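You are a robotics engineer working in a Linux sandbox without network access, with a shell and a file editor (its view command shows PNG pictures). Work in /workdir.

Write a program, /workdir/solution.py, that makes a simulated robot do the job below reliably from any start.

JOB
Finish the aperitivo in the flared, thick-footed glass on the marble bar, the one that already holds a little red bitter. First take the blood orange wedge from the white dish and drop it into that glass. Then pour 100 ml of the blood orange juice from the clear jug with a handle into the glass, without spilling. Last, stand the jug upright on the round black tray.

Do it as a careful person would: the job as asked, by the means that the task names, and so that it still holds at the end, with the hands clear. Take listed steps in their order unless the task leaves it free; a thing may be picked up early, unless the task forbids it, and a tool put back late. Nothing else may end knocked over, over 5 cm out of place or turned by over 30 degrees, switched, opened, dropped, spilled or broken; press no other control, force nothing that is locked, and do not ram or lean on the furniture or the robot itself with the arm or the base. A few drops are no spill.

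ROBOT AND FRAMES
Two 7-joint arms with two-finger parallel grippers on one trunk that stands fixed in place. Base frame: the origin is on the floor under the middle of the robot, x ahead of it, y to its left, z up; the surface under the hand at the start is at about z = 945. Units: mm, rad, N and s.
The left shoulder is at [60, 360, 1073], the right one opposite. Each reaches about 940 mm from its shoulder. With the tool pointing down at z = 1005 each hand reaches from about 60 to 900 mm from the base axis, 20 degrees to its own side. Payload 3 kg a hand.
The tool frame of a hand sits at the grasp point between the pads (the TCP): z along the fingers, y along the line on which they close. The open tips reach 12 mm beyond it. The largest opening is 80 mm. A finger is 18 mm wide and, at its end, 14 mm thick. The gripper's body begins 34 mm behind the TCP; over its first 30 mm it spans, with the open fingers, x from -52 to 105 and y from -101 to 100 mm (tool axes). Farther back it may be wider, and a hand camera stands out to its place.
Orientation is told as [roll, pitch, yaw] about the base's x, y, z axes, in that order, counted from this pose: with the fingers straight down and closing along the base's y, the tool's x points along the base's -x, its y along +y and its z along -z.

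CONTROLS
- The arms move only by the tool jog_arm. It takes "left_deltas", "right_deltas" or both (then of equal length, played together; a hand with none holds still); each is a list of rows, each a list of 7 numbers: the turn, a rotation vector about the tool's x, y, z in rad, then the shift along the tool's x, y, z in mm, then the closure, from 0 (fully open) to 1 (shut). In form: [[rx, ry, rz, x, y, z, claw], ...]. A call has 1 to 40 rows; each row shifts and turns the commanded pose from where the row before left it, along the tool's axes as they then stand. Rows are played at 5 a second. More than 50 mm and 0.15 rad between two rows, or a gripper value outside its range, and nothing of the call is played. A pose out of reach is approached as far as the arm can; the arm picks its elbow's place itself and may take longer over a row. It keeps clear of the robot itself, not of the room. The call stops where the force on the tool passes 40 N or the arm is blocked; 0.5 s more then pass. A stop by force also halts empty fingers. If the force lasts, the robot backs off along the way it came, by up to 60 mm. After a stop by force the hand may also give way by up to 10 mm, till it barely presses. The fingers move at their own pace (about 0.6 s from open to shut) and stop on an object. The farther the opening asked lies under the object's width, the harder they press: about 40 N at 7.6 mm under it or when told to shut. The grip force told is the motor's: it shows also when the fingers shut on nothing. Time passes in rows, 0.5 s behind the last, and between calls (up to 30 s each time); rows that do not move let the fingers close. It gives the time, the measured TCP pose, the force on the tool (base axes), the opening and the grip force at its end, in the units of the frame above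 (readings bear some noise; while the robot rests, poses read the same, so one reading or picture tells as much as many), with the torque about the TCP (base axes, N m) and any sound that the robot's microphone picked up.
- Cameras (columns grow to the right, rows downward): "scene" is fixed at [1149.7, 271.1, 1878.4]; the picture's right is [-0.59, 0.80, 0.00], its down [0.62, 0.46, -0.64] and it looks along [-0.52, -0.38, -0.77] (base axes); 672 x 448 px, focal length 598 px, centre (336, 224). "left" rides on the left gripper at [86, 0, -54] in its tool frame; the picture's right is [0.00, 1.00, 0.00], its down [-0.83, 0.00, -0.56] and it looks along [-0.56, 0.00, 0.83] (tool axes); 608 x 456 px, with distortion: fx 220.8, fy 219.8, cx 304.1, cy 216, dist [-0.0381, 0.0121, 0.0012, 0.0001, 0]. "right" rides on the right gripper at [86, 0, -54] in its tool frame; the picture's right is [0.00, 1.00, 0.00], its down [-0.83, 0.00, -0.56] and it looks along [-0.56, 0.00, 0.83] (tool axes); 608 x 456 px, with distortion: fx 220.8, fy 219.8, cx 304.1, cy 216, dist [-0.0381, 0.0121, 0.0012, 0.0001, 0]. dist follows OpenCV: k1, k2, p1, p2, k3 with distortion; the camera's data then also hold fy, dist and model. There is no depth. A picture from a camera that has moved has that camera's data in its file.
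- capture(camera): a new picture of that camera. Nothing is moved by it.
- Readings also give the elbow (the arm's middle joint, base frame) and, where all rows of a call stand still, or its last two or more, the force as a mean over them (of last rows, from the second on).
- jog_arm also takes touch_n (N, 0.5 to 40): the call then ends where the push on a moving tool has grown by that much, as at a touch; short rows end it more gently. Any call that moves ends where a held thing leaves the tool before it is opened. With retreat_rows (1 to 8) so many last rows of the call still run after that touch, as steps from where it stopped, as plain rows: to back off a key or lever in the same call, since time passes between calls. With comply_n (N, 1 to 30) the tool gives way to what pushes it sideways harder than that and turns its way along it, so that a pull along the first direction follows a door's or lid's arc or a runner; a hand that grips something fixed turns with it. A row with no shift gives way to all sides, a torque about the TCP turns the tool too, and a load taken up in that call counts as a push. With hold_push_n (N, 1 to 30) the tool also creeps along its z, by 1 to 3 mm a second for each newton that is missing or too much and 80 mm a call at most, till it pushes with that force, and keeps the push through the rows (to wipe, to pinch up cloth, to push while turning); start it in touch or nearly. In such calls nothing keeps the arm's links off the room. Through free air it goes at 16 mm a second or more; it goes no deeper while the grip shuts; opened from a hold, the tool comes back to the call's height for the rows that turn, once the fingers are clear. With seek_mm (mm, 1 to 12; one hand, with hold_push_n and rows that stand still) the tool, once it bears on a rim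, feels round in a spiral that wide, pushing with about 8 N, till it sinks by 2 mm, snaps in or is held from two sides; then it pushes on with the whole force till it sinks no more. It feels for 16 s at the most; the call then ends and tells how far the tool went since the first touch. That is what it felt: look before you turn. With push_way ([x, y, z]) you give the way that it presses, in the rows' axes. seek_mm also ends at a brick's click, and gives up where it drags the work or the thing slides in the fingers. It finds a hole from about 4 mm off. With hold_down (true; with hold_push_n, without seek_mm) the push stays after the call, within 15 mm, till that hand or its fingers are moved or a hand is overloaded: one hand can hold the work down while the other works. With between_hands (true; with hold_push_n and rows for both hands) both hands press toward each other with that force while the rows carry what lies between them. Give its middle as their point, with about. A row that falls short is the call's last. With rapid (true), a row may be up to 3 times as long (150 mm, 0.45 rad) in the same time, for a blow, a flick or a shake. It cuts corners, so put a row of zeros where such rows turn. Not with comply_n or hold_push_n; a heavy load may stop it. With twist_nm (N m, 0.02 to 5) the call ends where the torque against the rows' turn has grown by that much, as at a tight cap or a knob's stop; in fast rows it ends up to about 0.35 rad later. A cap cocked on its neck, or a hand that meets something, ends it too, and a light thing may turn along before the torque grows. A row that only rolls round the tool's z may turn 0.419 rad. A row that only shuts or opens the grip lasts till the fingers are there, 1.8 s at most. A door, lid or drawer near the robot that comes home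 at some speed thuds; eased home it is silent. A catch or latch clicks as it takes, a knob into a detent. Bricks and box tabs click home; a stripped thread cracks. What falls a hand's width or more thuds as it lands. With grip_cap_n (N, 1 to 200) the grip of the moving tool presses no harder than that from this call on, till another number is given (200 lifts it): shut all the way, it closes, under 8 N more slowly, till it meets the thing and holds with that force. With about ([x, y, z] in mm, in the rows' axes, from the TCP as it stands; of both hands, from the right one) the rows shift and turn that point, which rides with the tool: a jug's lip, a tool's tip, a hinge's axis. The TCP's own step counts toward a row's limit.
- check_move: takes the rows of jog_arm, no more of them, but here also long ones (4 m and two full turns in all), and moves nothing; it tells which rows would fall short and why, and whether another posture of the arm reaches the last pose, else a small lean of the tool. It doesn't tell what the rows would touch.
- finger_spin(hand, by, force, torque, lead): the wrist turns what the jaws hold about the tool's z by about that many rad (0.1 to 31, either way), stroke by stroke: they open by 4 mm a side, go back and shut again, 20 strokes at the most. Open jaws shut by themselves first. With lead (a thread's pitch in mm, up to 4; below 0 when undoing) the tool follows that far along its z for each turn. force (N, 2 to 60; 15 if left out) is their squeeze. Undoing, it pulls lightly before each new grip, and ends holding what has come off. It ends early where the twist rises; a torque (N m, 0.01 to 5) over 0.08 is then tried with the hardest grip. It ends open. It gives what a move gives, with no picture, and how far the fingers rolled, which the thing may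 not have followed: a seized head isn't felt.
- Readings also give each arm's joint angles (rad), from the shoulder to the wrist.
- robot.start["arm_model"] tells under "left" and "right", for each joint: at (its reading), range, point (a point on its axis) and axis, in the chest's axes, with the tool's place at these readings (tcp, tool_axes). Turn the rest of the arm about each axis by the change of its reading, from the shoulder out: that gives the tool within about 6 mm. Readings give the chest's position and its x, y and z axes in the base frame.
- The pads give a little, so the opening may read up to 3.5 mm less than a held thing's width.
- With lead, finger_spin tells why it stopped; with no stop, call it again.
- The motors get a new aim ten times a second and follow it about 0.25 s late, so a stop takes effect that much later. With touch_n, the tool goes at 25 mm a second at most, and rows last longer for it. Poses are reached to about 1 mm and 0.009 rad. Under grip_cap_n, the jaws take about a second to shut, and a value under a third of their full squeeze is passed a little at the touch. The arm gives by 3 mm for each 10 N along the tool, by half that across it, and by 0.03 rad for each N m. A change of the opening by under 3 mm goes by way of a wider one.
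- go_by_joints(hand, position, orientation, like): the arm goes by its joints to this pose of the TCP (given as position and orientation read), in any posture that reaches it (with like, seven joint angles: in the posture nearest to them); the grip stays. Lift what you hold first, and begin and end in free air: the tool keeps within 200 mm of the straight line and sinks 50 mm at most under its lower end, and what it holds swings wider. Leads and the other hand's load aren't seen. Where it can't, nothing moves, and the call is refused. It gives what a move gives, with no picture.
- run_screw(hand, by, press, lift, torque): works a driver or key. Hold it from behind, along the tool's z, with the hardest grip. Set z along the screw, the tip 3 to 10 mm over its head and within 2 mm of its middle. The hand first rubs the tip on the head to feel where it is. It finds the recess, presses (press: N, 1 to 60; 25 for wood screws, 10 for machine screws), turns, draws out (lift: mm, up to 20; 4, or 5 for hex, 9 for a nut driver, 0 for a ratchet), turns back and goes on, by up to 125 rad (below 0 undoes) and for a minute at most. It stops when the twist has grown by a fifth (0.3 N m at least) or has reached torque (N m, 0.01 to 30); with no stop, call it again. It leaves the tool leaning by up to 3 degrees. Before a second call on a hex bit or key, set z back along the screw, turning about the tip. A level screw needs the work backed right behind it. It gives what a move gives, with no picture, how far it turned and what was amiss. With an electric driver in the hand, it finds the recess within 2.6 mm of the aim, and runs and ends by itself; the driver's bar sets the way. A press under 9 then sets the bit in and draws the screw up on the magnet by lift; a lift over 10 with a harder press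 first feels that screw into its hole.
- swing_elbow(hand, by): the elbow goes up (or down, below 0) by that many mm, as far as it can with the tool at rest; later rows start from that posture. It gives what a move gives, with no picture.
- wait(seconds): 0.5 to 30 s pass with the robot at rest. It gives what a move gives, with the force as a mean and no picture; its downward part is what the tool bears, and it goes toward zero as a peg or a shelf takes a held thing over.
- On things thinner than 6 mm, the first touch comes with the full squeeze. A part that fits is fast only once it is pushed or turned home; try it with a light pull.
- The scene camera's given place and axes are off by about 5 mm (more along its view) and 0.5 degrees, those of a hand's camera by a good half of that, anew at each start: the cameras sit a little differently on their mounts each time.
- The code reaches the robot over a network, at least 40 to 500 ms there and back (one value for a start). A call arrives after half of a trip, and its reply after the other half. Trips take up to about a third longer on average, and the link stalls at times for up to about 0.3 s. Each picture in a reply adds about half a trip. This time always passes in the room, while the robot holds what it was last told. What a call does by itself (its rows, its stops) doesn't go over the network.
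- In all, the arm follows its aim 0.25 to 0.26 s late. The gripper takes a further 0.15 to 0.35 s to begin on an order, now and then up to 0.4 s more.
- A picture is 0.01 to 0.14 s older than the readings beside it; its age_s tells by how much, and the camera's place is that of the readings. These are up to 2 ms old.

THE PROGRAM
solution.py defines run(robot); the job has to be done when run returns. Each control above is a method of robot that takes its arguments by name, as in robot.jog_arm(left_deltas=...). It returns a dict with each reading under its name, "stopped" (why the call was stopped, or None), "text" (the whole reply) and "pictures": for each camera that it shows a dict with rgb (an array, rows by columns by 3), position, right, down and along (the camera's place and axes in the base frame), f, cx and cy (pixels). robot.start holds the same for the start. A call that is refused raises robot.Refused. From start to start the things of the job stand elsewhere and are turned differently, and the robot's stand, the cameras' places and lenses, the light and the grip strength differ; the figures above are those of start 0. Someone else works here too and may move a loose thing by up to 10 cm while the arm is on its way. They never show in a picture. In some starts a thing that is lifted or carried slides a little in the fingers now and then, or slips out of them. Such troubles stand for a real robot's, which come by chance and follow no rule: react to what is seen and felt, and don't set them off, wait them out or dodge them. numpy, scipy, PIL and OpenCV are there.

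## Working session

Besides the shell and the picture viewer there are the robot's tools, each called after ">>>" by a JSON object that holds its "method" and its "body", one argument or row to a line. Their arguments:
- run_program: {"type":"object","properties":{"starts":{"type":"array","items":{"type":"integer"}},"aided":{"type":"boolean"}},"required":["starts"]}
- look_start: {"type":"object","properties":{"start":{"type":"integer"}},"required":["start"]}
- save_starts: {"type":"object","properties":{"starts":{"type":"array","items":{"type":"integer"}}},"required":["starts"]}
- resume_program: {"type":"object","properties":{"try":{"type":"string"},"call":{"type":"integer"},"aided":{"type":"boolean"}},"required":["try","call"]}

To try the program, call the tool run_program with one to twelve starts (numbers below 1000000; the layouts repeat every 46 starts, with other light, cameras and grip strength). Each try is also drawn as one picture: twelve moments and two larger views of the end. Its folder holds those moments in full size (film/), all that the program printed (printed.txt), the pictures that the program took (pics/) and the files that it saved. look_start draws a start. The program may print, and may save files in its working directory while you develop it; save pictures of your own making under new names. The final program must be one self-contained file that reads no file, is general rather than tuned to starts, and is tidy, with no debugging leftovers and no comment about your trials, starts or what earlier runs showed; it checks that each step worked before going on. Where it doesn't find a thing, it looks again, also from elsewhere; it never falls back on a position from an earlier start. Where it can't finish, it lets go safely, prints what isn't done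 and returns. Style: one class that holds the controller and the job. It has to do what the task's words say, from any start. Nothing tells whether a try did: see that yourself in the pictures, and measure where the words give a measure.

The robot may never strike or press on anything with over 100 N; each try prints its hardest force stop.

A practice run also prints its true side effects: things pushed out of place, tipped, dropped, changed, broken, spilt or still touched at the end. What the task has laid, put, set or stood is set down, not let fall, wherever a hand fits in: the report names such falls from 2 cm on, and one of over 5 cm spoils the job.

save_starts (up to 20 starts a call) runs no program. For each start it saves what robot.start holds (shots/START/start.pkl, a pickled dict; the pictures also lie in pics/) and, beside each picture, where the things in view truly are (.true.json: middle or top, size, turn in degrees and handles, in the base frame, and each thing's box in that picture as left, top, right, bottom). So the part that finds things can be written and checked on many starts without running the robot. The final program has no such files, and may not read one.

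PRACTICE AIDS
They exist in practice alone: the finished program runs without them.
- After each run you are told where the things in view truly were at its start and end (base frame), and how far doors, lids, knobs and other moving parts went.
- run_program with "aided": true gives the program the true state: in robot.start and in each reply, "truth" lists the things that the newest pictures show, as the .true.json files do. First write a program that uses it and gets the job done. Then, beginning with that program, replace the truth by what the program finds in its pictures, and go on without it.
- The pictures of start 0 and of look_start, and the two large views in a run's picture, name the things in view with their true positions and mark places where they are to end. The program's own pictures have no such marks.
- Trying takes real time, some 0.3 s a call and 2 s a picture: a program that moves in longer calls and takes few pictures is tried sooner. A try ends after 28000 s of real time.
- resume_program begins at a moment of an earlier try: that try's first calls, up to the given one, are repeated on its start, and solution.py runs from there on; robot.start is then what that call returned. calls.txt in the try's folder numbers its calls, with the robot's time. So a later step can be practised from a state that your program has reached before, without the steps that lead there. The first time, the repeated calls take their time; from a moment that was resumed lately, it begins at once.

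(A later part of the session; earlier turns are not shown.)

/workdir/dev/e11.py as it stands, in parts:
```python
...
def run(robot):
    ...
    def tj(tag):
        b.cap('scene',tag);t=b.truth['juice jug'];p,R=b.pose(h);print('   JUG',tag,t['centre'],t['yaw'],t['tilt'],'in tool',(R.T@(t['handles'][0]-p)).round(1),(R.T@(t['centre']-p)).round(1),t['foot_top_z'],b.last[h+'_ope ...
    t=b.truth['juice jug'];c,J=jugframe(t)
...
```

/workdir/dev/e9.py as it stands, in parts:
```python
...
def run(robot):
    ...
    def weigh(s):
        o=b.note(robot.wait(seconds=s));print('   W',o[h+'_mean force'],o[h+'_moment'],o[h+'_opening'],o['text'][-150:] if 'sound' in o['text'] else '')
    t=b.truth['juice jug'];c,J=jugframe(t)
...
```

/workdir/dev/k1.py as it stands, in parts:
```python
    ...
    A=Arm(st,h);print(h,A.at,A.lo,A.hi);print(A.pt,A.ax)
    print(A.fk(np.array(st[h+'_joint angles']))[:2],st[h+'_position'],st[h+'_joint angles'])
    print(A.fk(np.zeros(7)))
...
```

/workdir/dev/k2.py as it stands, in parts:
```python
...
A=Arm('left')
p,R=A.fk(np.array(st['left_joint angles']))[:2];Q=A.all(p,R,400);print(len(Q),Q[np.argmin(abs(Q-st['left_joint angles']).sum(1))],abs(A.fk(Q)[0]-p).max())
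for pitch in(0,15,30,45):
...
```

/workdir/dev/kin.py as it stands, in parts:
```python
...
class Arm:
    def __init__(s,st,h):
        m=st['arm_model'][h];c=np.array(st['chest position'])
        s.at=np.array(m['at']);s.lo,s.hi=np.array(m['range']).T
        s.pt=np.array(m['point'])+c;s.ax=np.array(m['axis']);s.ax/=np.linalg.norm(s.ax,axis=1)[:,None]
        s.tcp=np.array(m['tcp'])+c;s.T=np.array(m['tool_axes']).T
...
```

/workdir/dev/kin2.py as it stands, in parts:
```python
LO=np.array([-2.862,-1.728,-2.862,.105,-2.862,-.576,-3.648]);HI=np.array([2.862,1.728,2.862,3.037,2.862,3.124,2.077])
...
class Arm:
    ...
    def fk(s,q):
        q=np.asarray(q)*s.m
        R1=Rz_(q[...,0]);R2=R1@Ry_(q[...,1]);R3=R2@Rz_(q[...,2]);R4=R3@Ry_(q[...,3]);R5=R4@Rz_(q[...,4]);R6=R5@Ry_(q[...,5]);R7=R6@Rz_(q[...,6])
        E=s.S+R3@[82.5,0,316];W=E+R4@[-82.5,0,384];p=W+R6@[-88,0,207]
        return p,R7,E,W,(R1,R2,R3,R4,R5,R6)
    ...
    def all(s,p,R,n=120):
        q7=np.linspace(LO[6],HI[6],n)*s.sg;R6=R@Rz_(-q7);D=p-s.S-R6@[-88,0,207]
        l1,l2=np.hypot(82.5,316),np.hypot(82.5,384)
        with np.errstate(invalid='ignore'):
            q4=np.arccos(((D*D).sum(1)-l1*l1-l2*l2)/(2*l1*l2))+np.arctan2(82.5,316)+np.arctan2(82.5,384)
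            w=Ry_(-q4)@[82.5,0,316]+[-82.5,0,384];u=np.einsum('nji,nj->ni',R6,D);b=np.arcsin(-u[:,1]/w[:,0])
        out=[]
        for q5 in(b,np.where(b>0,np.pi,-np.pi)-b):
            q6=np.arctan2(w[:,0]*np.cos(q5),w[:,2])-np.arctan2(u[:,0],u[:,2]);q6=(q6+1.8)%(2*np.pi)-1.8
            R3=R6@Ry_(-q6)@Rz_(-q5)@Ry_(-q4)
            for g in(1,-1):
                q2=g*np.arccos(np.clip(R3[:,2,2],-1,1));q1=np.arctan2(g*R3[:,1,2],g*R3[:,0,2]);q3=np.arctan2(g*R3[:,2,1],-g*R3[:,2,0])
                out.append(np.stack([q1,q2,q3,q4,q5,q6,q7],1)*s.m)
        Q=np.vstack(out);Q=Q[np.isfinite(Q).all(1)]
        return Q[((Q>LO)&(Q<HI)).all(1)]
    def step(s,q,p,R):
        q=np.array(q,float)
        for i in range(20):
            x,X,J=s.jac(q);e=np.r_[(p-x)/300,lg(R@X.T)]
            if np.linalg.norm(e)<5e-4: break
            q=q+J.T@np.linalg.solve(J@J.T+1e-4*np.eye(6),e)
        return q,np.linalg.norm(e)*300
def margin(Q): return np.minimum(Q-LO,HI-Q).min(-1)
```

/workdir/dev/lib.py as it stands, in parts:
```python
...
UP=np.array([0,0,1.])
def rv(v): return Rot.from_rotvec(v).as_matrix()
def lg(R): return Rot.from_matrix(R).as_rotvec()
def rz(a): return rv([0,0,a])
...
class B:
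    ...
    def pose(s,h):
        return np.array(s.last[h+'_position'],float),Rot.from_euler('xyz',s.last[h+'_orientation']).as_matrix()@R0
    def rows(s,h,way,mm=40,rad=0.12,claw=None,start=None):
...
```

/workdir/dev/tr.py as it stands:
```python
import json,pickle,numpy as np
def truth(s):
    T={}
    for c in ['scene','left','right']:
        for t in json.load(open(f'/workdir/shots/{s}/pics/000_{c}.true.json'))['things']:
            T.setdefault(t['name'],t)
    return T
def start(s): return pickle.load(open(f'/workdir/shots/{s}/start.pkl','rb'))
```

View /workdir/dev/a.png

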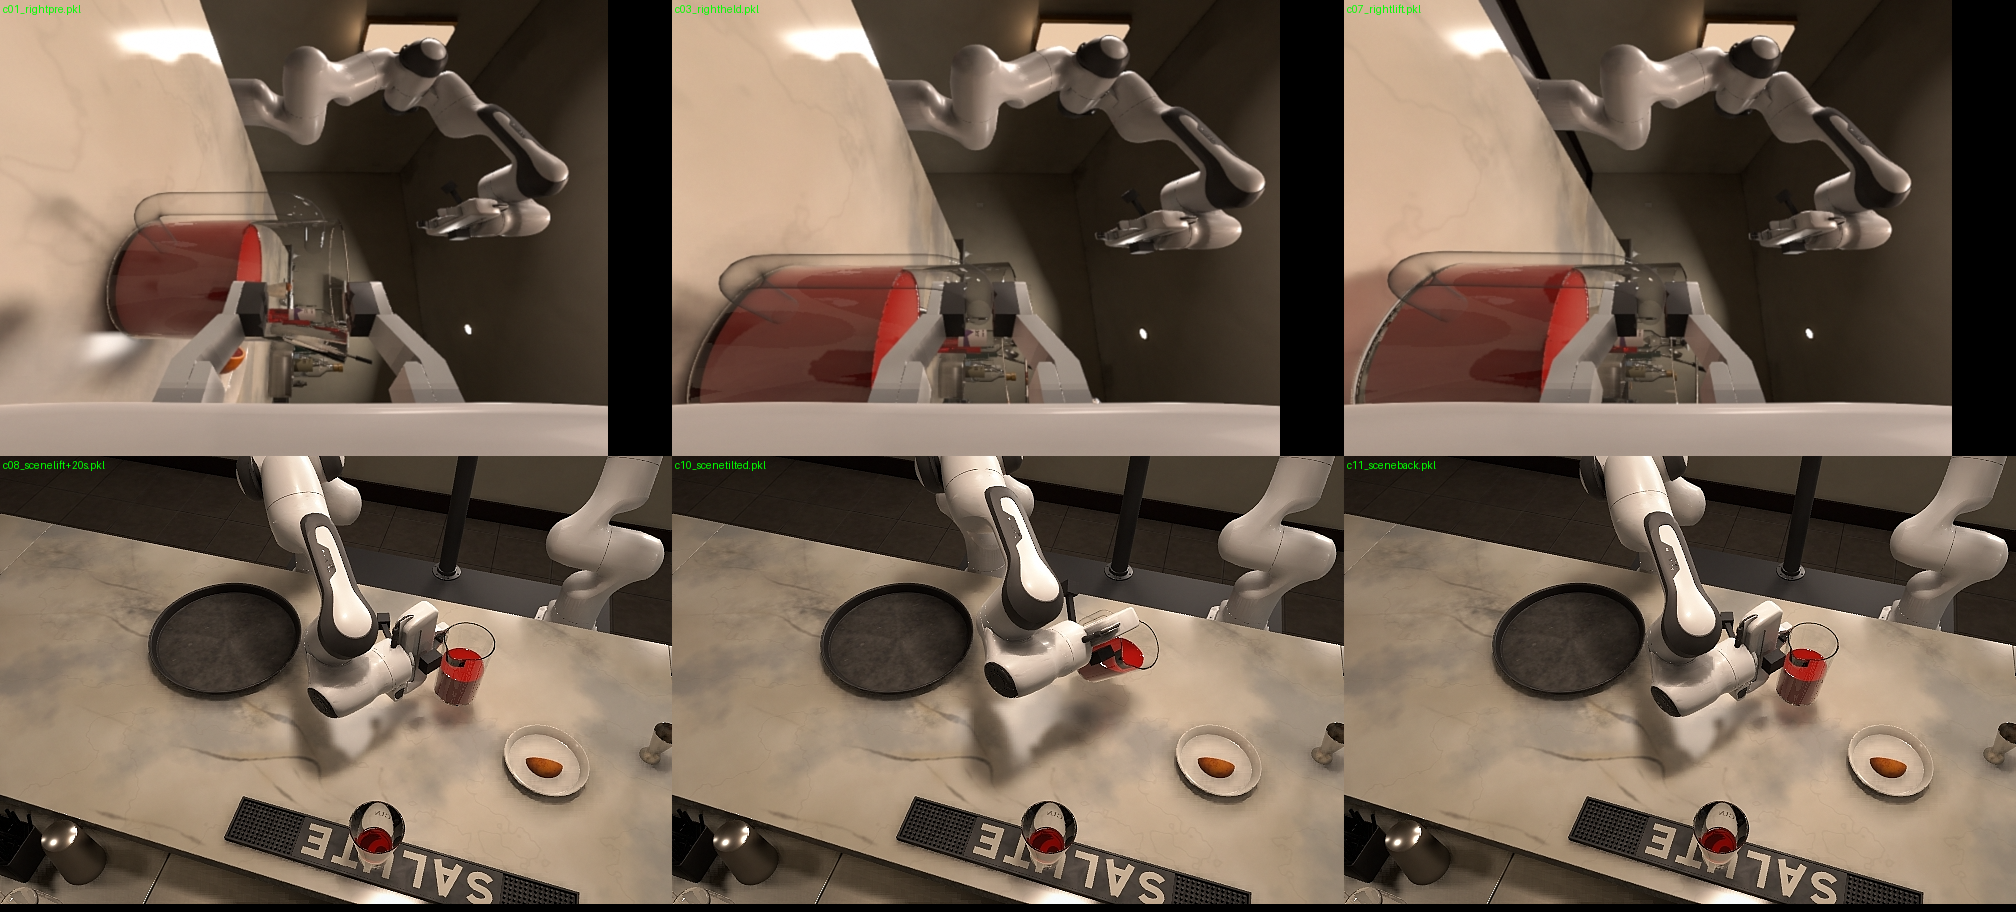

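```bash
cd /workdir/runs/015_start12; grep -v '^t ' printed.txt | tail -24 | cut -c1-200; grep '^t ' printed.txt | head -20 | cut -c1-170
```

```text
grip 11.8 21.7 [-1.5, -1.5, 8.5] [0.08, -0.02, 0.0]
   JUG held [500.0, 83.0, 1020.0] 60.0 0 in tool [ 28.9 -47.8  11.3] [-33.9 -54.9   8.9] [945.0, 1095.0] 11.8 [0.08, -0.02, 0.0]
   JUG lift20 [500.0, 83.0, 1031.0] 59.0 1 in tool [ 29.3 -46.5  10.9] [-33.5 -55.3   9.1] [954.0, 1108.0] 11.9 [-0.4, 0.16, 0.01]
   JUG lift50 [501.0, 82.0, 1066.0] 59.0 1 in tool [ 28.8 -46.8  11.3] [-33.1 -55.9   9.1] [989.0, 1142.0] 11.9 [-0.4, 0.15, -0.01]
   JUG lift+20s [501.0, 82.0, 1066.0] 59.0 1 in tool [ 28.8 -46.8  11.3] [-33.1 -55.9   9.1] [989.0, 1142.0] 11.9 [-0.4, 0.15, -0.01]
   JUG shaken [500.0, 82.0, 1065.0] 60.0 3 in tool [ 30.4 -46.6  10.9] [-32.3 -56.4   9.1] [986.0, 1143.0] 12.4 [-0.38, 0.1, 0.02]
   JUG tilted [484.0, 44.0, 1086.0] 58.0 40 in tool [ 28.4 -47.7  10.5] [-33.8 -54.9   9.8] [980.0, 1191.0] 12.2 [0.02, -0.04, 0.06]
   JUG back [499.0, 82.0, 1065.0] 60.0 2 in tool [ 29.1 -46.8  10.8] [-33.8 -55.7   9. ] [987.0, 1143.0] 12.3 [-0.38, 0.16, -0.03]
   JUG set [500.0, 84.0, 1020.0] 59.0 0 in tool [ 28.1 -47.8  10.7] [-34.1 -55.3  10. ] [945.0, 1095.0] 12.2 [-0.21, 0.11, -0.02]
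grip 35.9 0.1 [-0.4, 0.3, 0.4] [-0.02, 0.01, -0.03]
   JUG down [500.0, 84.0, 1020.0] 59.0 0 in tool [ 28.4 -40.7  61.3] [-33.9 -46.8  60.6] [945.0, 1095.0] 35.9 [-0.01, -0.01, 0.01]
==== grasp 63 30
   JUG touch [500.0, 84.0, 1020.0] 59.0 0 in tool [ 20.3 -42.8 -14. ] [-32.9 -50.1  18.3] [945.0, 1095.0] 35.9 [0.0, -0.02, -0.02]
grip 13.1 21.9 [-0.9, -2.6, 10.8] [0.05, -0.02, -0.05]
   JUG held [500.0, 83.0, 1020.0] 59.0 0 in tool [ 20.9 -47.  -14.6] [-32.3 -54.7  17.6] [945.0, 1095.0] 13.1 [0.05, -0.02, -0.05]
   JUG lift20 [497.0, 79.0, 1028.0] 60.0 5 in tool [ 23.7 -45.8 -15.7] [-29.8 -57.3  16.8] [946.0, 1109.0] 12.5 [-0.32, 0.21, 0.0]
   JUG lift50 [499.0, 80.0, 1066.0] 60.0 3 in tool [ 23.6 -45.6 -15.6] [-29.8 -57.5  16.1] [986.0, 1145.0] 12.9 [-0.36, 0.22, 0.0]
   JUG lift+20s [499.0, 80.0, 1065.0] 60.0 4 in tool [ 23.6 -45.6 -15.6] [-29.8 -58.5  16.1] [986.0, 1145.0] 12.9 [-0.36, 0.22, 0.0]
   JUG shaken [498.0, 79.0, 1064.0] 60.0 5 in tool [ 24.7 -45.  -15.9] [-29.5 -58.2  15.8] [983.0, 1145.0] 13.1 [-0.33, 0.23, 0.02]
   JUG tilted [476.0, 43.0, 1085.0] 60.0 43 in tool [ 22.8 -45.5 -15. ] [-30.2 -56.8  16.4] [981.0, 1189.0] 12.7 [0.07, -0.03, 0.0]
   JUG back [498.0, 78.0, 1061.0] 59.0 6 in tool [ 23.9 -45.2 -15.1] [-29.  -58.2  16.5] [979.0, 1144.0] 13.0 [-0.38, 0.25, -0.01]
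   JUG set [500.0, 83.0, 1020.0] 60.0 0 in tool [ 21.4 -46.  -14.7] [-31.8 -55.5  17.3] [945.0, 1095.0] 13.0 [0.1, -0.07, -0.02]
grip 35.6 0.2 [-0.2, 0.0, 0.1] [-0.04, 0.0, 0.01]
   JUG down [500.0, 83.0, 1020.0] 60.0 0 in tool [ 20.5 -40.5  37.1] [-33.  -45.5  69.4] [945.0, 1095.0] 35.6 [0.0, -0.02, -0.02]
t 2.2 left go [ 350  450 1400] err [ 0.1 -0.2  1.1] [-0. -0. -0.] q [0.075, -0.606, -0.199, 1.751, -0.119, 1.983, -0.138] F [0.4, 0.4, -0.3] [0.04, 0.01, -0.03] open 80.1
t 6.2 right gj [ 532.   14. 1191.] err [-0.4  0.1  0.6] [ 0. -0. -0.] q [-0.04, 0.579, 0.48, 1.44, 1.117, 1.986, -0.424] None
t 7.7 right go [ 532.   14. 1071.] err [ 0.1  0.1 -1. ] [ 0. -0. -0.] q [-0.009, 0.717, 0.442, 1.501, 1.005, 1.908, -0.611] F [-0.5, -0.1, 0.0] [-0.05, -0.04, 0.0] open 3
t 10.7 right go [ 492.   44. 1071.] err [-0.4 -0.1  0.6] [ 0. -0. -0.] q [0.016, 0.634, 0.471, 1.641, 1.045, 1.827, -0.648] F [-0.8, -2.4, 0.1] [0.06, 0.02, -0.02] open 3
t 14.4 right go [ 492.   44. 1091.] err [ 0.1  1.3 -3.2] [-0.01 -0.    0.  ] q [0.012, 0.607, 0.476, 1.634, 1.054, 1.834, -0.613] F [-0.2, -0.1, -8.6] [-0.39, 0.14, -0.01
t 16.9 right go [ 492.   44. 1121.] err [-0.3  0.3 -0.2] [ 0.01  0.   -0.  ] q [-0.007, 0.567, 0.496, 1.628, 1.089, 1.864, -0.578] F [-0.2, -0.1, -8.3] [-0.44, 0.14, -0.0
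t 39.0 right go [ 453.   74. 1121.] err [ 1.   0.3 -1.1] [-0. -0. -0.] q [0.026, 0.499, 0.527, 1.733, 1.127, 1.787, -0.599] F [0.4, 0.5, -9.5] [-0.39, 0.15, -0.05] open 1
t 40.1 right go [ 492.   44. 1121.] err [ 1.  -0.8  1.1] [ 0. -0.  0.] q [-0.009, 0.571, 0.497, 1.62, 1.082, 1.868, -0.571] F [-0.1, 0.1, -9.0] [-0.39, 0.12, -0.02] open 
t 41.1 right go [ 453.   74. 1121.] err [-2.8 -0.3 -0.5] [ 0. -0.  0.] q [0.019, 0.492, 0.532, 1.747, 1.133, 1.789, -0.607] F [0.4, -0.3, -7.7] [-0.38, 0.12, -0.03] open 
t 42.2 right go [ 492.   44. 1121.] err [0.  0.1 0.1] [-0.    0.01 -0.01] q [-0.01, 0.565, 0.501, 1.63, 1.086, 1.857, -0.565] F [-0.5, -0.5, -8.6] [-0.36, 0.14, 0.0] open
t 45.4 right go [ 492.   44. 1151.] err [0.8 0.1 0.1] [ 0.01 -0.    0.  ] q [0.059, 0.511, 0.442, 1.532, 0.995, 1.89, 0.157] F [-0.7, 0.0, -9.7] [0.06, 0.0, 0.03] open 11
t 48.7 right go [ 492.   44. 1121.] err [-0.1 -1.2 -0.3] [-0.02  0.   -0.  ] q [-0.017, 0.565, 0.508, 1.63, 1.077, 1.857, -0.557] F [-0.3, -0.5, -8.0] [-0.42, 0.13, 0.02]
t 50.2 right go [ 492.   44. 1091.] err [-0.4  0.2  0.8] [ 0.01  0.   -0.  ] q [-0.009, 0.611, 0.501, 1.637, 1.056, 1.836, -0.618] F [-0.9, -0.7, -9.2] [-0.42, 0.13, -0.0
t 52.2 right go [ 492.   44. 1071.] err [0.9 0.1 4. ] [ 0.01 -0.01  0.01] q [0.002, 0.644, 0.494, 1.625, 1.033, 1.831, -0.646] F [-0.5, -4.1, 5.2] [-0.22, 0.1, -0.02] ope
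t 56.2 right go [ 532.   14. 1071.] err [ 0.2 -0.  -5.7] [-0.01  0.01 -0.  ] q [-0.024, 0.73, 0.464, 1.501, 0.99, 1.895, -0.599] F [-0.3, 0.3, -0.3] [0.02, 0.02, 0.03] op
t 57.2 right go [ 527.   12. 1071.] err [1.3 0.1 1.6] [-0.   -0.   -0.01] q [-0.042, 0.675, 0.468, 1.567, 1.018, 1.861, -0.62] F [-0.4, -0.1, 0.2] [0.02, 0.01, 0.0] open 
t 60.2 right go [ 488.   44. 1071.] err [-1.7  1.   0.1] [-0. -0. -0.] q [-0.012, 0.599, 0.499, 1.7, 1.061, 1.78, -0.658] F [-0.4, -0.8, -0.2] [-0.01, -0.01, 0.01] open 3
t 63.9 right go [ 488.   44. 1091.] err [-0.1 -0.5 -4.9] [-0.02  0.01  0.  ] q [-0.019, 0.581, 0.504, 1.689, 1.068, 1.798, -0.616] F [-0.1, -0.1, -8.6] [-0.33, 0.16, 0.0]
t 66.5 right go [ 488.   44. 1121.] err [ 0.4 -0.8  0.6] [ 0.01 -0.01 -0.  ] q [-0.038, 0.536, 0.524, 1.679, 1.101, 1.826, -0.595] F [-0.1, 0.7, -9.1] [-0.33, 0.19, -0.02
t 88.6 right go [ 449.   75. 1121.] err [0.2 0.6 0.6] [ 0.  0. -0.] q [-0.003, 0.473, 0.557, 1.778, 1.152, 1.751, -0.611] F [0.3, 0.1, -8.5] [-0.33, 0.17, -0.05] open 14.
```

```bash
cd /workdir/dev; cat > k4.py <<'E'
exec(open('lib.py').read());exec(open('kin2.py').read())
import re,sys
np.set_printoptions(precision=3,suppress=True,linewidth=200)
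for f in sys.argv[1:]:
    prev={}
    for l in open(f):
        m=re.match(r't \S+ (\w+) (\w+) .* q (\[.*?\])',l)
        if not m: continue
        h,k,q=m[1],m[2],np.array(eval(m[3]));A=Arm(h)
        if h in prev and k=='go' and abs(q-prev[h]).max()>.15:
            q0=prev[h];p0,R0_=A.fk(q0)[:2];p1,R1=A.fk(q)[:2];w=lg(R0_.T@R1);x=q0
            for s in np.linspace(0,1,30)[1:]: x,e=A.step(x,p0+(p1-p0)*s,R0_@rv(w*s))
            print(h,'dq',q-q0,'pred err',x-q,'elbow err',(A.fk(x)[2]-A.fk(q)[2]).round(),'m',margin(q).round(2))
        prev[h]=q
E
python k4.py ../runs/015_start12/printed.txt ../runs/013_start12/printed.txt ../runs/011_start12/printed.txt | head -50
```

```text
right dq [ 0.031  0.138 -0.038  0.061 -0.112 -0.078 -0.187] pred err [ 0.006 -0.002 -0.008 -0.     0.004  0.003 -0.002] elbow err [-0.  1.  0.] m 1.01
right dq [ 0.069 -0.054 -0.059 -0.098 -0.091  0.033  0.722] pred err [ 0.004 -0.001 -0.005 -0.     0.002  0.001 -0.001] elbow err [-0.  0.  0.] m 1.22
right dq [-0.076  0.054  0.066  0.098  0.082 -0.033 -0.714] pred err [ 0.003 -0.001 -0.004 -0.     0.001  0.001 -0.001] elbow err [-0.  0.  0.] m 1.16
right dq [ 0.073 -0.044 -0.059 -0.106 -0.097  0.03   0.737] pred err [ 0.002 -0.001 -0.003 -0.     0.001  0.001 -0.   ] elbow err [-0.  0.  0.] m 1.24
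right dq [-0.076  0.049  0.064  0.106  0.096 -0.035 -0.74 ] pred err [ 0.002 -0.001 -0.002 -0.     0.001  0.001 -0.   ] elbow err [-0.  0.  0.] m 1.19
right dq [ 0.07   0.175  0.019 -0.272 -0.1    0.155  0.068] pred err [ 0.002 -0.001 -0.003 -0.     0.002  0.001 -0.001] elbow err [-0.  0.  0.] m 0.87
right dq [ 0.007 -0.107  0.026  0.183  0.028 -0.08  -0.058] pred err [ 0.002 -0.001 -0.003 -0.     0.002  0.001 -0.001] elbow err [-0.  0.  0.] m 0.98
right dq [ 0.016 -0.089  0.031  0.15   0.042 -0.08  -0.046] pred err [ 0.002 -0.001 -0.003 -0.     0.001  0.001 -0.001] elbow err [-0.  0.  0.] m 1.13
right dq [-0.017  0.087 -0.026 -0.15  -0.045  0.077  0.051] pred err [ 0.001 -0.    -0.002 -0.     0.001  0.001 -0.   ] elbow err [-0.  0.  0.] m 1.04
right dq [ 0.014 -0.092  0.029  0.155  0.042 -0.079 -0.049] pred err [ 0.001 -0.    -0.002 -0.     0.001  0.001 -0.   ] elbow err [-0.  0.  0.] m 1.14
right dq [-0.018  0.097 -0.026 -0.155 -0.042  0.079  0.049] pred err [ 0.001 -0.001 -0.002 -0.     0.001  0.001 -0.   ] elbow err [-0.  0.  0.] m 1.04
right dq [ 0.051 -0.045 -0.061 -0.053  0.015  0.047  0.724] pred err [ 0.004 -0.001 -0.005 -0.     0.002  0.002 -0.001] elbow err [-0.  1.  0.] m 1.08
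right dq [-0.056  0.042  0.07   0.058 -0.021 -0.051 -0.71 ] pred err [ 0.003 -0.001 -0.004 -0.     0.002  0.002 -0.001] elbow err [-0.  0.  0.] m 1.04
right dq [-0.004  0.12  -0.025 -0.19  -0.042  0.082  0.071] pred err [ 0.002 -0.001 -0.004 -0.     0.002  0.001 -0.001] elbow err [-0.  0.  0.] m 0.86
right dq [-0.183 -0.478  0.018  0.715  0.42  -0.429 -0.244] pred err [ 0.007 -0.002 -0.008 -0.     0.002  0.002 -0.001] elbow err [-0.  1.  0.] m 1.02
right dq [ 0.063 -0.075 -0.031 -0.129 -0.274 -0.043  0.815] pred err [-0.003  0.     0.003  0.    -0.001 -0.001  0.   ] elbow err [ 0. -0. -0.] m 1.13
right dq [-0.056  0.077  0.021  0.131  0.274  0.038 -0.796] pred err [-0.004  0.001  0.005  0.    -0.001 -0.001  0.   ] elbow err [ 0. -0. -0.] m 1.0
left dq [ 0.115 -0.325 -0.152  0.056 -0.088  0.077  0.384] pred err [-0.007 -0.002  0.007 -0.     0.001 -0.002  0.002] elbow err [-1. -1.  0.] m 0.31
left dq [-0.106  0.257  0.119 -0.018  0.042 -0.035 -0.281] pred err [ 0.019  0.01  -0.017  0.001 -0.003  0.008 -0.008] elbow err [ 3.  2. -1.] m 0.45
left dq [ 0.548  0.29  -0.664 -0.332 -0.485 -0.313 -0.134] pred err [-0.385 -0.75   0.283 -0.056 -0.073 -0.184  0.789] elbow err [-134. -162.   74.] m 0.01
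left dq [ 0.02   0.178  0.006 -0.02  -0.003  0.011 -0.154] pred err [-0.007 -0.163 -0.02  -0.012  0.002 -0.043  0.158] elbow err [-24. -24.  36.] m 0.01
left dq [ 0.77   0.054 -0.932 -1.24   0.823 -1.262  0.116] pred err [-0.01   0.012  0.033 -0.012 -0.057  0.009  0.034] elbow err [ 1.  1. -2.] m 0.12
left dq [ 0.1    0.017 -0.164 -0.141  0.002 -0.096  0.207] pred err [-0.001  0.001  0.004 -0.001 -0.005  0.001  0.002] elbow err [ 0.  0. -0.] m 0.02
left dq [-0.021  0.107  0.267 -0.199 -0.525  0.002  0.37 ] pred err [ 0.068 -0.096 -0.344  0.122  0.518 -0.041 -0.256] elbow err [-5.  2. 15.] m 0.02
left dq [-0.135 -0.009  0.203  0.228 -0.055  0.143 -0.302] pred err [-0.001  0.003  0.009 -0.003 -0.018  0.001  0.012] elbow err [ 0. -0. -0.] m 0.15
left dq [-0.279  0.133  0.406  0.473 -0.088  0.365 -0.582] pred err [ 0.016 -0.038 -0.008 -0.029 -0.191 -0.018  0.23 ] elbow err [-3. -6. 11.] m 0.2
left dq [-0.085  0.279  0.206  0.22  -0.174  0.232 -0.572] pred err [ 0.01  -0.159 -0.071 -0.023 -0.22  -0.031  0.386] elbow err [-6. -7. 44.] m 0.03
left dq [ 0.142 -0.349 -0.166  0.043 -0.069  0.074  0.401] pred err [-0.016 -0.005  0.017 -0.001  0.002 -0.004  0.004] elbow err [-2. -1.  0.] m 0.31
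left dq [-0.084  0.216  0.087  0.014  0.004  0.001 -0.208] pred err [ 0.019  0.009 -0.018  0.001 -0.003  0.007 -0.007] elbow err [ 3.  2. -1.] m 0.43
left dq [ 0.014  0.154  0.054  0.124  0.041  0.107 -0.068] pred err [-0.019 -0.007  0.019 -0.001  0.003 -0.006  0.005] elbow err [-2. -2.  1.] m 0.31
left dq [-0.074  0.201  0.079  0.007  0.003  0.    -0.194] pred err [ 0.005  0.003 -0.005  0.    -0.001  0.002 -0.002] elbow err [ 1.  1. -0.] m 0.43
left dq [-0.082  0.225  0.072  0.007 -0.012 -0.003 -0.215] pred err [ 0.004  0.002 -0.004  0.    -0.001  0.002 -0.002] elbow err [ 1.  1. -0.] m 0.35
left dq [-0.005  0.166  0.056  0.136  0.026  0.121 -0.08 ] pred err [-0.017 -0.007  0.018 -0.001  0.003 -0.005  0.006] elbow err [-2. -2.  1.] m 0.27
left dq [-0.035  0.171  0.07  -0.094  0.325 -0.169 -0.349] pred err [ 0.008  0.005 -0.008  0.001 -0.002  0.005 -0.003] elbow err [ 2.  1. -1.] m 0.37
left dq [-0.062  0.155  0.087 -0.009  0.052  0.033 -0.181] pred err [-0.012 -0.009  0.011 -0.001  0.003 -0.008  0.005] elbow err [-2. -2.  1.] m 0.49
left dq [-0.044  0.158  0.109  0.113  0.033  0.109 -0.033] pred err [-0.011 -0.007  0.01  -0.001  0.002 -0.007  0.004] elbow err [-2. -2.  1.] m 0.36
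left dq [ 0.047  0.003  0.014 -0.133  0.436 -0.023 -0.258] pred err [ 0.014  0.009 -0.011  0.    -0.004  0.01  -0.001] elbow err [ 3.  2. -1.] m 0.5
left dq [-0.075  0.129  0.133 -0.018  0.061  0.103 -0.157] pred err [ 0.004  0.003 -0.003  0.    -0.002  0.003 -0.   ] elbow err [ 1.  1. -0.] m 0.59
```

```bash
cd /workdir/dev; cat > k5.py <<'E'
exec(open('lib.py').read());exec(open('kin2.py').read())
np.set_printoptions(precision=2,suppress=True,linewidth=200)
def hookR(sg,d):
    z=np.array([np.sin(d),-sg*np.cos(d),0]);x=np.array([-np.cos(d),-sg*np.sin(d),0]);return np.c_[x,np.cross(z,x),z]
A=Arm('right');LO[3]=.45
for sg in(1,-1):
  for d in(10,20,30,40):
    for D in(850,900,935,980):
        gl=A.S+[D*np.cos(.45),D*np.sin(.45),0];res=[]
        for az in range(-180,180,10):
            ms=[]
            for th,back,up in((69,10,30),(35,45,60)):
                M=rz(.45+np.radians(az))@rv([0,np.radians(th),0]);X=rz(.45+np.radians(az))[:,0]
                p=gl-X*back+UP*up+M@[-106,0,-27];Q=A.all(p,M@hookR(sg,np.radians(d)),200)
                if not len(Q): ms.append((0,None));continue
                _,_,E,W,_=A.fk(Q);m=margin(Q)*((E[:,2]>1130)&(W[:,2]>1050)&(Q[:,1]>0));ms.append((m.max(),Q[m.argmax()]))
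            res.append((min(ms[0][0],ms[1][0]),az,ms[0][1]))
        r=max(res,key=lambda r:r[0]);print(sg,d,D,round(r[0],2),r[1],r[2],[a for m,a,_ in res if m>.3])
E
python k5.py
```

```text
1 10 850 1.06 40 [ 1.21  0.64 -0.98  1.52 -1.21  0.53 -0.89] [10, 20, 30, 40, 50, 60, 80, 90, 100]
1 10 900 0.83 50 [ 1.03  0.82 -0.98  1.28 -1.02  0.26 -1.03] [20, 30, 40, 50, 60, 80, 90]
1 10 935 0.66 50 [ 1.01  1.06 -1.15  1.11 -0.38  0.23 -1.43] [30, 40, 50, 60, 70, 80]
1 10 980 0 -180 None []
1 20 850 1.03 30 [ 1.26  0.67 -1.01  1.48 -0.8   0.64 -1.17] [0, 10, 20, 30, 40, 50, 60, 70, 80, 90, 100]
1 20 900 0.86 40 [ 1.12  0.86 -1.05  1.31 -0.46  0.4  -1.46] [20, 30, 40, 50, 60, 70, 80, 90]
1 20 935 0.65 50 [ 0.98  1.01 -1.04  1.1   0.02  0.27 -1.89] [30, 40, 50, 60, 70, 80]
1 20 980 0 -180 None []
1 30 850 1.05 30 [ 1.27  0.67 -1.06  1.5  -0.46  0.57 -1.46] [0, 10, 20, 30, 40, 50, 60, 70, 80, 90, 100]
1 30 900 0.84 40 [ 1.12  0.86 -1.05  1.29 -0.02  0.43 -1.86] [20, 30, 40, 50, 60, 70, 80, 90]
1 30 935 0.59 50 [ 0.84  0.89 -0.76  1.04 -0.    0.38 -2.07] [30, 40, 50, 60, 70]
1 30 980 0 -180 None []
1 40 850 1.0 30 [ 1.27  0.68 -1.08  1.48 -0.09  0.58 -1.78] [0, 10, 20, 30, 40, 50, 60, 70, 80, 90]
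1 40 900 0.79 50 [ 0.8   0.68 -0.58  1.24 -0.02  0.43 -2.21] [20, 30, 40, 50, 60, 70, 80]
1 40 935 0.48 50 [ 0.68  0.85 -0.49  0.93 -0.01  0.56 -2.21] [30, 40, 50, 60]
1 40 980 0 -180 None []
-1 10 850 1.05 -40 [-0.26  0.61  0.89  1.51  1.28  0.57  0.87] [-110, -100, -90, -80, -60, -50, -40, -30, -20, -10]
-1 10 900 0.83 -40 [-0.24  0.89  1.07  1.28  0.79  0.46  1.13] [-90, -80, -60, -50, -40, -30, -20]
-1 10 935 0.66 -50 [-0.1   1.05  1.13  1.11  0.41  0.24  1.42] [-80, -70, -60, -50, -40, -30]
-1 10 980 0 -180 None []
-1 20 850 1.01 -30 [-0.14  0.54  0.67  1.46  1.08  0.76  1.07] [-100, -90, -80, -70, -60, -50, -40, -30, -20, -10, 0]
-1 20 900 0.81 -40 [0.   0.69 0.65 1.26 0.94 0.53 1.24] [-90, -80, -70, -60, -50, -40, -30, -20]
-1 20 935 0.59 -50 [0.19 0.82 0.54 1.04 0.79 0.37 1.47] [-80, -70, -60, -50, -40, -30]
-1 20 980 0 -180 None []
-1 30 850 0.95 -30 [ 0.74  0.48 -0.49  1.42  1.4   0.99  1.13] [-100, -90, -80, -70, -60, -50, -40, -30, -20, -10, 0]
-1 30 900 0.75 -40 [ 0.68  0.63 -0.37  1.2   1.33  0.78  1.33] [-90, -80, -70, -60, -50, -40, -30, -20]
-1 30 935 0.51 -40 [0.29 0.79 0.28 0.96 0.77 0.65 1.56] [-70, -50, -40, -30]
-1 30 980 0 -180 None []
-1 40 850 0.86 -20 [ 0.5   0.49 -0.21  1.32  1.05  1.05  1.21] [-90, -80, -70, -60, -50, -40, -30, -20, -10, 0]
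-1 40 900 0.65 -30 [ 0.6   0.66 -0.32  1.1   1.08  0.94  1.42] [-80, -70, -60, -50, -40, -30, -20]
-1 40 935 0.4 -40 [ 0.63  0.84 -0.4   0.85  1.03  0.85  1.67] [-40, -30]
-1 40 980 0 -180 None []
```

```bash
mkdir -p /workdir/src; cd /workdir/src; cat > p0_head.py <<'E'
"""Finishes the aperitivo: wedge into the glass, 100 ml of juice on top, jug onto the tray.

Lengths are in mm, angles in rad, forces in N. A pose is a 4 x 4 matrix in the base frame.
"""
import warnings

import cv2
import numpy as np
from scipy import ndimage
from scipy.optimize import least_squares
from scipy.spatial.transform import Rotation

DEG = np.pi / 180
HANDS = ("right", "left")
BAR = 945.0
TOOL_DOWN = np.diag([-1.0, 1.0, -1.0])

# The jug's frame stands on the middle of its base; the handle is on its -x side.
JUG_RADIUS, JUG_HEIGHT = 46.0, 150.0
TOP_BAR, HANDLE_OUT = 123.0, 89.0
HOOK_OUT, HOOK_SKEW = 60.0, 20 * DEG
GLASS_RADIUS, GLASS_RIM = 44.0, BAR + 127
DISH_RADIUS, DISH_FLOOR, DISH_RIM = 80.0, BAR + 5, BAR + 24
TRAY_RADIUS, TRAY_FLOOR, TRAY_RIM = 175.0, BAR + 7, BAR + 24
DOSE = 1.0

# Balls (x, y, z, radius) that cover the gripper, its camera and the wrist, in the tool frame.
TOOL_BALLS = np.array([[0, 0, -8, 14], [0, 70, -62, 31], [0, -70, -62, 31], [0, 0, -66, 34], [86, 0, -56, 24],
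                       [0, 0, -140, 52], [0, 0, -205, 56], [0, 0, -265, 52]], float)
JUG_BALLS = np.array([[27, 0, 12, 20], [-27, 0, 12, 20], [0, 27, 12, 20], [0, -27, 12, 20],
                      [0, 0, 50, 46], [0, 0, 80, 46], [0, 0, 110, 46]], float)


class Trouble(Exception):
    """A step has not worked."""


def shift(x=0.0, y=0.0, z=0.0):
    pose = np.eye(4)
    pose[:3, 3] = x, y, z
    return pose


def turn(axis, angle):
    """Turns about the axis numbered 0, 1 or 2, for one angle or an array of them."""
    angle = np.asarray(angle, float)
    pose = np.tile(np.eye(4), angle.shape + (1, 1))
    i, j = (axis + 1) % 3, (axis + 2) % 3
    pose[..., i, i] = pose[..., j, j] = np.cos(angle)
    pose[..., j, i] = np.sin(angle)
    pose[..., i, j] = -np.sin(angle)
    return pose


def pointing(place, heading, pitch):
    """A tool pose with the fingers pitched below the heading and the camera on top."""
    return shift(*place) @ turn(2, heading) @ turn(1, np.pi / 2 + pitch) @ turn(2, np.pi)


def carry(pose, points):
    return np.asarray(points, float) @ pose[..., :3, :3].swapaxes(-1, -2) + pose[..., None, :3, 3]


def gap(a, b):
    """The shift and the rotation vector from pose a to pose b, in base axes."""
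    spin = Rotation.from_matrix(b[..., :3, :3] @ a[..., :3, :3].swapaxes(-1, -2)).as_rotvec()
    return b[..., :3, 3] - a[..., :3, 3], spin


def in_steps(poses, mm, rad):
    """The straight ways from pose to pose, cut into even steps."""
    steps = []
    for a, b in zip(poses, poses[1:]):
        way, spin = gap(a, b)
        count = max(1, int(np.ceil(max(np.linalg.norm(way) / mm, np.linalg.norm(spin) / rad))))
        parts = np.arange(1, count + 1)[:, None] / count
        block = np.tile(a, (count, 1, 1))
        block[:, :3, :3] = Rotation.from_rotvec(spin * parts).as_matrix() @ a[:3, :3]
        block[:, :3, 3] += way * parts
        steps.extend(block)
    return steps


def bearing(vector):
    return np.arctan2(vector[1], vector[0])


def wrapped(angle):
    return (angle + np.pi) % (2 * np.pi) - np.pi


class Aperitivo:
    def __init__(self, robot):
        self.robot = robot
        self.state = robot.start
        self.aim = {hand: self.measured(hand) for hand in HANDS}
        self.claw = {hand: 0.0 for hand in HANDS}
        self.limits = np.array(robot.start["arm_model"]["right"]["range"], float).T
        self.shoulder = {hand: np.add(robot.start["arm_model"][hand]["point"][0], robot.start["chest position"])
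                         for hand in HANDS}
        self.jug = self.glass = self.tray = self.dish = None

E
cat > p1_arm.py <<'E'
    # ------------------------------------------------------------------ the arm's geometry

    @staticmethod
    def mirror(hand):
        return np.array([1, 1, 1, 1, 1, 1, 1] if hand == "right" else [-1, 1, -1, 1, -1, 1, -1])

    def links(self, hand, joints):
        """The frames of the seven joints and of the tool, for an array of postures."""
        joints = joints * self.mirror(hand)
        offsets = [self.shoulder[hand], (0, 0, 0), (0, 0, 0), (82.5, 0, 316), (-82.5, 0, 384), (0, 0, 0), (-88, 0, 207)]
        frames, frame = [], np.eye(4)
        for k, offset in enumerate(offsets):
            frame = frame @ shift(*offset) @ turn(1 if k % 2 else 2, joints[:, k])
            frames.append(frame)
        return np.stack(frames, 1)

    def postures(self, hand, pose, count=90):
        """Postures that reach a pose, solved in closed form for a sweep of the last joint."""
        low, high = self.limits
        q7 = np.linspace(low[6], high[6], count) * self.mirror(hand)[6]
        wrist = (pose @ turn(2, -q7))[:, :3, :3]
        reach = pose[:3, 3] - self.shoulder[hand] - wrist @ [-88, 0, 207]
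        upper, fore = np.hypot(82.5, 316), np.hypot(82.5, 384)
        found = []
        with np.errstate(invalid="ignore"):
            q4 = np.arccos(((reach ** 2).sum(1) - upper ** 2 - fore ** 2) / (2 * upper * fore))
            q4 += np.arctan2(82.5, 316) + np.arctan2(82.5, 384)
            w = turn(1, -q4)[:, :3, :3] @ [82.5, 0, 316] + [-82.5, 0, 384]
            u = np.einsum("nji,nj->ni", wrist, reach)
            roll = np.arcsin(-u[:, 1] / w[:, 0])
            for q5 in (roll, wrapped(np.pi - roll)):
                q6 = wrapped(np.arctan2(w[:, 0] * np.cos(q5), w[:, 2]) - np.arctan2(u[:, 0], u[:, 2]) - 1.3) + 1.3
                arm = wrist @ (turn(1, -q6) @ turn(2, -q5) @ turn(1, -q4))[:, :3, :3]
                for way in (1, -1):
                    q1 = np.arctan2(way * arm[:, 1, 2], way * arm[:, 0, 2])
                    q3 = np.arctan2(way * arm[:, 2, 1], -way * arm[:, 2, 0])
                    found.append(np.c_[q1, way * np.arccos(arm[:, 2, 2]), q3, q4, q5, q6, q7] * self.mirror(hand))
            found = np.vstack(found)
            return found[((found > low) & (found < high)).all(1) & (np.abs(found[:, 0]) < 1.7)]

    def obstacles(self, *leave_out):
        """What stands on the bar, as upright rings (x, y, inner radius, outer radius, top)."""
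        rings = {}
        if self.jug is not None:
            rings["jug"] = (*self.jug[:2, 3], 0, JUG_RADIUS + 5, BAR + JUG_HEIGHT)
        if self.glass is not None:
            rings["glass"] = (*self.glass[:2], 0, GLASS_RADIUS, GLASS_RIM)
        if self.tray is not None:
            rings["tray"] = (*self.tray[:2], TRAY_RADIUS - 12, TRAY_RADIUS, TRAY_RIM)
        if self.dish is not None:
            rings["dish"] = (*self.dish[:2], 0, DISH_RADIUS + 10, DISH_RIM)
            rings["bar tools"] = (self.dish[0], self.dish[1] + 450, 0, 300, BAR + 110)
            rings["bottles"] = (self.dish[0] + 100, self.dish[1] + 700, 0, 350, BAR + 350)
        return np.array([ring for name, ring in rings.items() if name not in leave_out]).reshape(-1, 5)

    def ease(self, hand, joints, rings, load=None):
        """Rates postures by the room left to joint limits, the bar, the trunk and the things; above 0 is possible."""
        frames = self.links(hand, joints)
        elbow, wrist = frames[:, 3, :3, 3], frames[:, 4, :3, 3]
        balls = TOOL_BALLS if load is None else np.vstack([TOOL_BALLS, load])
        parts = np.linspace(0, 1, 4)[:, None]
        centres = np.concatenate([elbow[:, None] * (1 - parts) + wrist[:, None] * parts,
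                                  carry(frames[:, 6], balls[:, :3])], 1)
        radii = np.r_[[80.0] * 4, balls[:, 3]]
        room = centres[..., 2] - BAR - radii
        room[:, 4] = np.inf
        for x, y, inner, outer, top in rings:
            out = np.hypot(centres[..., 0] - x, centres[..., 1] - y)
            beside = np.maximum(np.maximum(out - outer, inner - out), 0)
            room = np.minimum(room, np.hypot(beside, np.maximum(centres[..., 2] - top, 0)) - radii)
        inward = (elbow[:, 1] - self.shoulder[hand][1]) * -np.sign(self.shoulder[hand][1])
        trunk = (centres[:, 3:, 0] - radii[3:]).min(1) - 130
        low, high = self.limits
        return np.minimum.reduce([(joints - low).min(1), (high - joints).min(1), joints[:, 3] - 0.5, room.min(1) / 25,
                                  trunk / 100, (300 - inward) / 150, (elbow[:, 2] - 1080) / 150])

    def rehearse(self, hand, joints, poses, rings, load=None):
        """Follows poses from each posture with the least joint motion, as the arm does.

        Returns the postures at the end and the worst rating on the way."""
        joints = np.array(joints, float).reshape(-1, 7)
        rating = np.ones(len(joints))
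        for pose in in_steps(poses, 30, 0.1):
            alive = rating > 0
            if not alive.any():
                break
            now = joints[alive]
            for _ in range(2):
                frames = self.links(hand, now)
                axes = np.stack([frames[:, k, :3, 1 if k % 2 else 2] for k in range(7)], 1) * self.mirror(hand)[:, None]
                jacobian = np.concatenate([np.cross(axes, frames[:, 6:, :3, 3] - frames[:, :, :3, 3]) / 300, axes], 2)
                way, spin = gap(frames[:, 6], pose)
                miss = np.c_[way / 300, spin]
                square = jacobian.swapaxes(1, 2) @ jacobian + 1e-4 * np.eye(6)
                now = now + (jacobian @ np.linalg.solve(square, miss[..., None]))[..., 0]
            smooth = (0.4 - np.abs(now - joints[alive]).max(1)) * 3
            rating[alive] = np.minimum.reduce([rating[alive], smooth, self.ease(hand, now, rings, load),
                                               1 - np.abs(miss).max(1) / 0.03])
            joints[alive] = now
        return joints, rating

    # ------------------------------------------------------------------ motion

    def measured(self, hand):
        pose = shift(*self.state[hand + "_position"])
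        pose[:3, :3] = Rotation.from_euler("xyz", self.state[hand + "_orientation"]).as_matrix() @ TOOL_DOWN
        return pose

    def joints(self, hand):
        return np.array(self.state[hand + "_joint angles"], float)

    def opening(self, hand):
        return self.state[hand + "_opening"]

    def jog(self, hand, poses, mm=40.0, rad=0.12, **options):
        """Moves through the poses; returns why the arm stopped early, or None."""
        steps = [self.aim[hand]] + in_steps([self.aim[hand], *poses], mm, rad)
        rows = []
        for a, b in zip(steps, steps[1:]):
            way, spin = gap(a, b)
            rows.append([*(spin @ a[:3, :3]).tolist(), *(way @ a[:3, :3]).tolist(), self.claw[hand]])
        for first in range(0, len(rows), 40):
            self.state = self.robot.jog_arm(**{hand + "_deltas": rows[first:first + 40]}, **options)
            self.aim[hand] = steps[min(first + 40, len(rows))]
            way, spin = gap(self.aim[hand], self.measured(hand))
            if self.state["stopped"] or np.linalg.norm(way) > 10 or np.linalg.norm(spin) > 0.06:
                self.aim[hand] = self.measured(hand)
                return self.state["stopped"] or "the arm fell short"
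        return None

    def move(self, hand, poses, mm=40.0, rad=0.12, **options):
        stop = self.jog(hand, poses, mm, rad, **options)
        if stop:
            raise Trouble(stop)

    def settle(self, hand):
        """Takes out what the free tool is off its aim."""
        goal, self.aim[hand] = self.aim[hand], self.measured(hand)
        self.move(hand, [goal])

    def grip(self, hand, opening, force=200):
        self.claw[hand] = 1 - opening / 80
        return self.jog(hand, [self.aim[hand]] * 3, grip_cap_n=force)

    def travel(self, hand, pose, posture):
        """Goes through free air to a pose, in the posture given."""
        with warnings.catch_warnings():
            warnings.simplefilter("ignore")
            angles = Rotation.from_matrix(pose[:3, :3] @ TOOL_DOWN).as_euler("xyz")
        try:
            self.state = self.robot.go_by_joints(hand=hand, position=pose[:3, 3].tolist(), orientation=angles.tolist(),
                                                 like=posture.tolist())
        except self.robot.Refused as refusal:
            raise Trouble(str(refusal)) from None
        self.aim[hand] = self.measured(hand)
        if self.state["stopped"]:
            raise Trouble(self.state["stopped"])

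    def weigh(self, hand, seconds):
        """The weight that the hand bears."""
        self.state = self.robot.wait(seconds=seconds)
        return -self.state[hand + "_mean force"][2]

E
cd ../dev; python - <<'E'
from tr import *
st=start(3);print(st.keys());print(st['arm_model']['left']['range'],st['arm_model']['right']['range'],st['arm_model']['left']['point'][0])
import numpy as np
for s in range(0,60,6):
    st=start(s);print(st['chest position'],st['chest axes'],st['arm_model']['left']['point'][0],st['arm_model']['right']['point'][0])
E
```

```text
dict_keys(['stopped', 'text', 'time', 'left_position', 'left_orientation', 'left_contact_force', 'left_moment', 'left_opening', 'left_finger_force', 'left_joint angles', 'left_elbow', 'right_position', 'right_orientation', 'right_contact_force', 'right_moment', 'right_opening', 'right_finger_force', 'right_joint angles', 'right_elbow', 'chest position', 'chest axes', 'pictures', 'arm_model'])
[[-2.86234, 2.86234], [-1.72788, 1.72788], [-2.86234, 2.86234], [0.10472, 3.03687], [-2.86234, 2.86234], [-0.57596, 3.12414], [-3.64774, 2.07694]] [[-2.86234, 2.86234], [-1.72788, 1.72788], [-2.86234, 2.86234], [0.10472, 3.03687], [-2.86234, 2.86234], [-0.57596, 3.12414], [-3.64774, 2.07694]] [60.0, 360.0, 0.0]
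[-0.3, -0.0, 1073.1] [[1.0, -0.0002, 0.0], [0.0002, 1.0, 0.0], [0.0, 0.0, 1.0]] [60.0, 360.0, 0.0] [60.0, -360.0, 0.0]
[-0.1, -0.3, 1073.2] [[1.0, 0.0, 0.0], [0.0, 1.0, 0.0], [0.0, 0.0, 1.0]] [60.0, 360.0, 0.0] [60.0, -360.0, 0.0]
[-0.1, 0.0, 1072.9] [[1.0, 0.0, 0.0], [0.0, 1.0, 0.0], [0.0, 0.0, 1.0]] [60.0, 360.0, 0.0] [60.0, -360.0, 0.0]
[0.0, 0.1, 1073.1] [[1.0, 0.0, 0.0], [0.0, 1.0, 0.0], [0.0, 0.0, 1.0]] [60.0, 360.0, 0.0] [60.0, -360.0, 0.0]
[-0.0, 0.0, 1073.0] [[1.0, 0.0, 0.0], [0.0, 1.0, 0.0], [0.0, 0.0, 1.0]] [60.0, 360.0, 0.0] [60.0, -360.0, 0.0]
[-0.1, -0.0, 1073.0] [[1.0, -0.0002, 0.0], [0.0002, 1.0, 0.0], [0.0, 0.0, 1.0]] [60.0, 360.0, 0.0] [60.0, -360.0, 0.0]
[-0.1, 0.1, 1073.0] [[1.0, -0.0002, 0.0], [0.0002, 1.0, 0.0], [0.0, 0.0, 1.0]] [60.0, 360.0, 0.0] [60.0, -360.0, 0.0]
[0.0, -0.1, 1073.0] [[1.0, 0.0, 0.0], [0.0, 1.0, 0.0], [0.0, 0.0, 1.0]] [60.0, 360.0, 0.0] [60.0, -360.0, 0.0]
[0.0, 0.0, 1072.8] [[1.0, -0.0002, 0.0], [0.0002, 1.0, 0.0], [0.0, 0.0, 1.0]] [60.0, 360.0, 0.0] [60.0, -360.0, 0.0]
[0.0, 0.0, 1073.2] [[1.0, 0.0, 0.0], [0.0, 1.0, 0.0], [0.0, 0.0, 1.0]] [60.0, 360.0, 0.0] [60.0, -360.0, 0.0]
```

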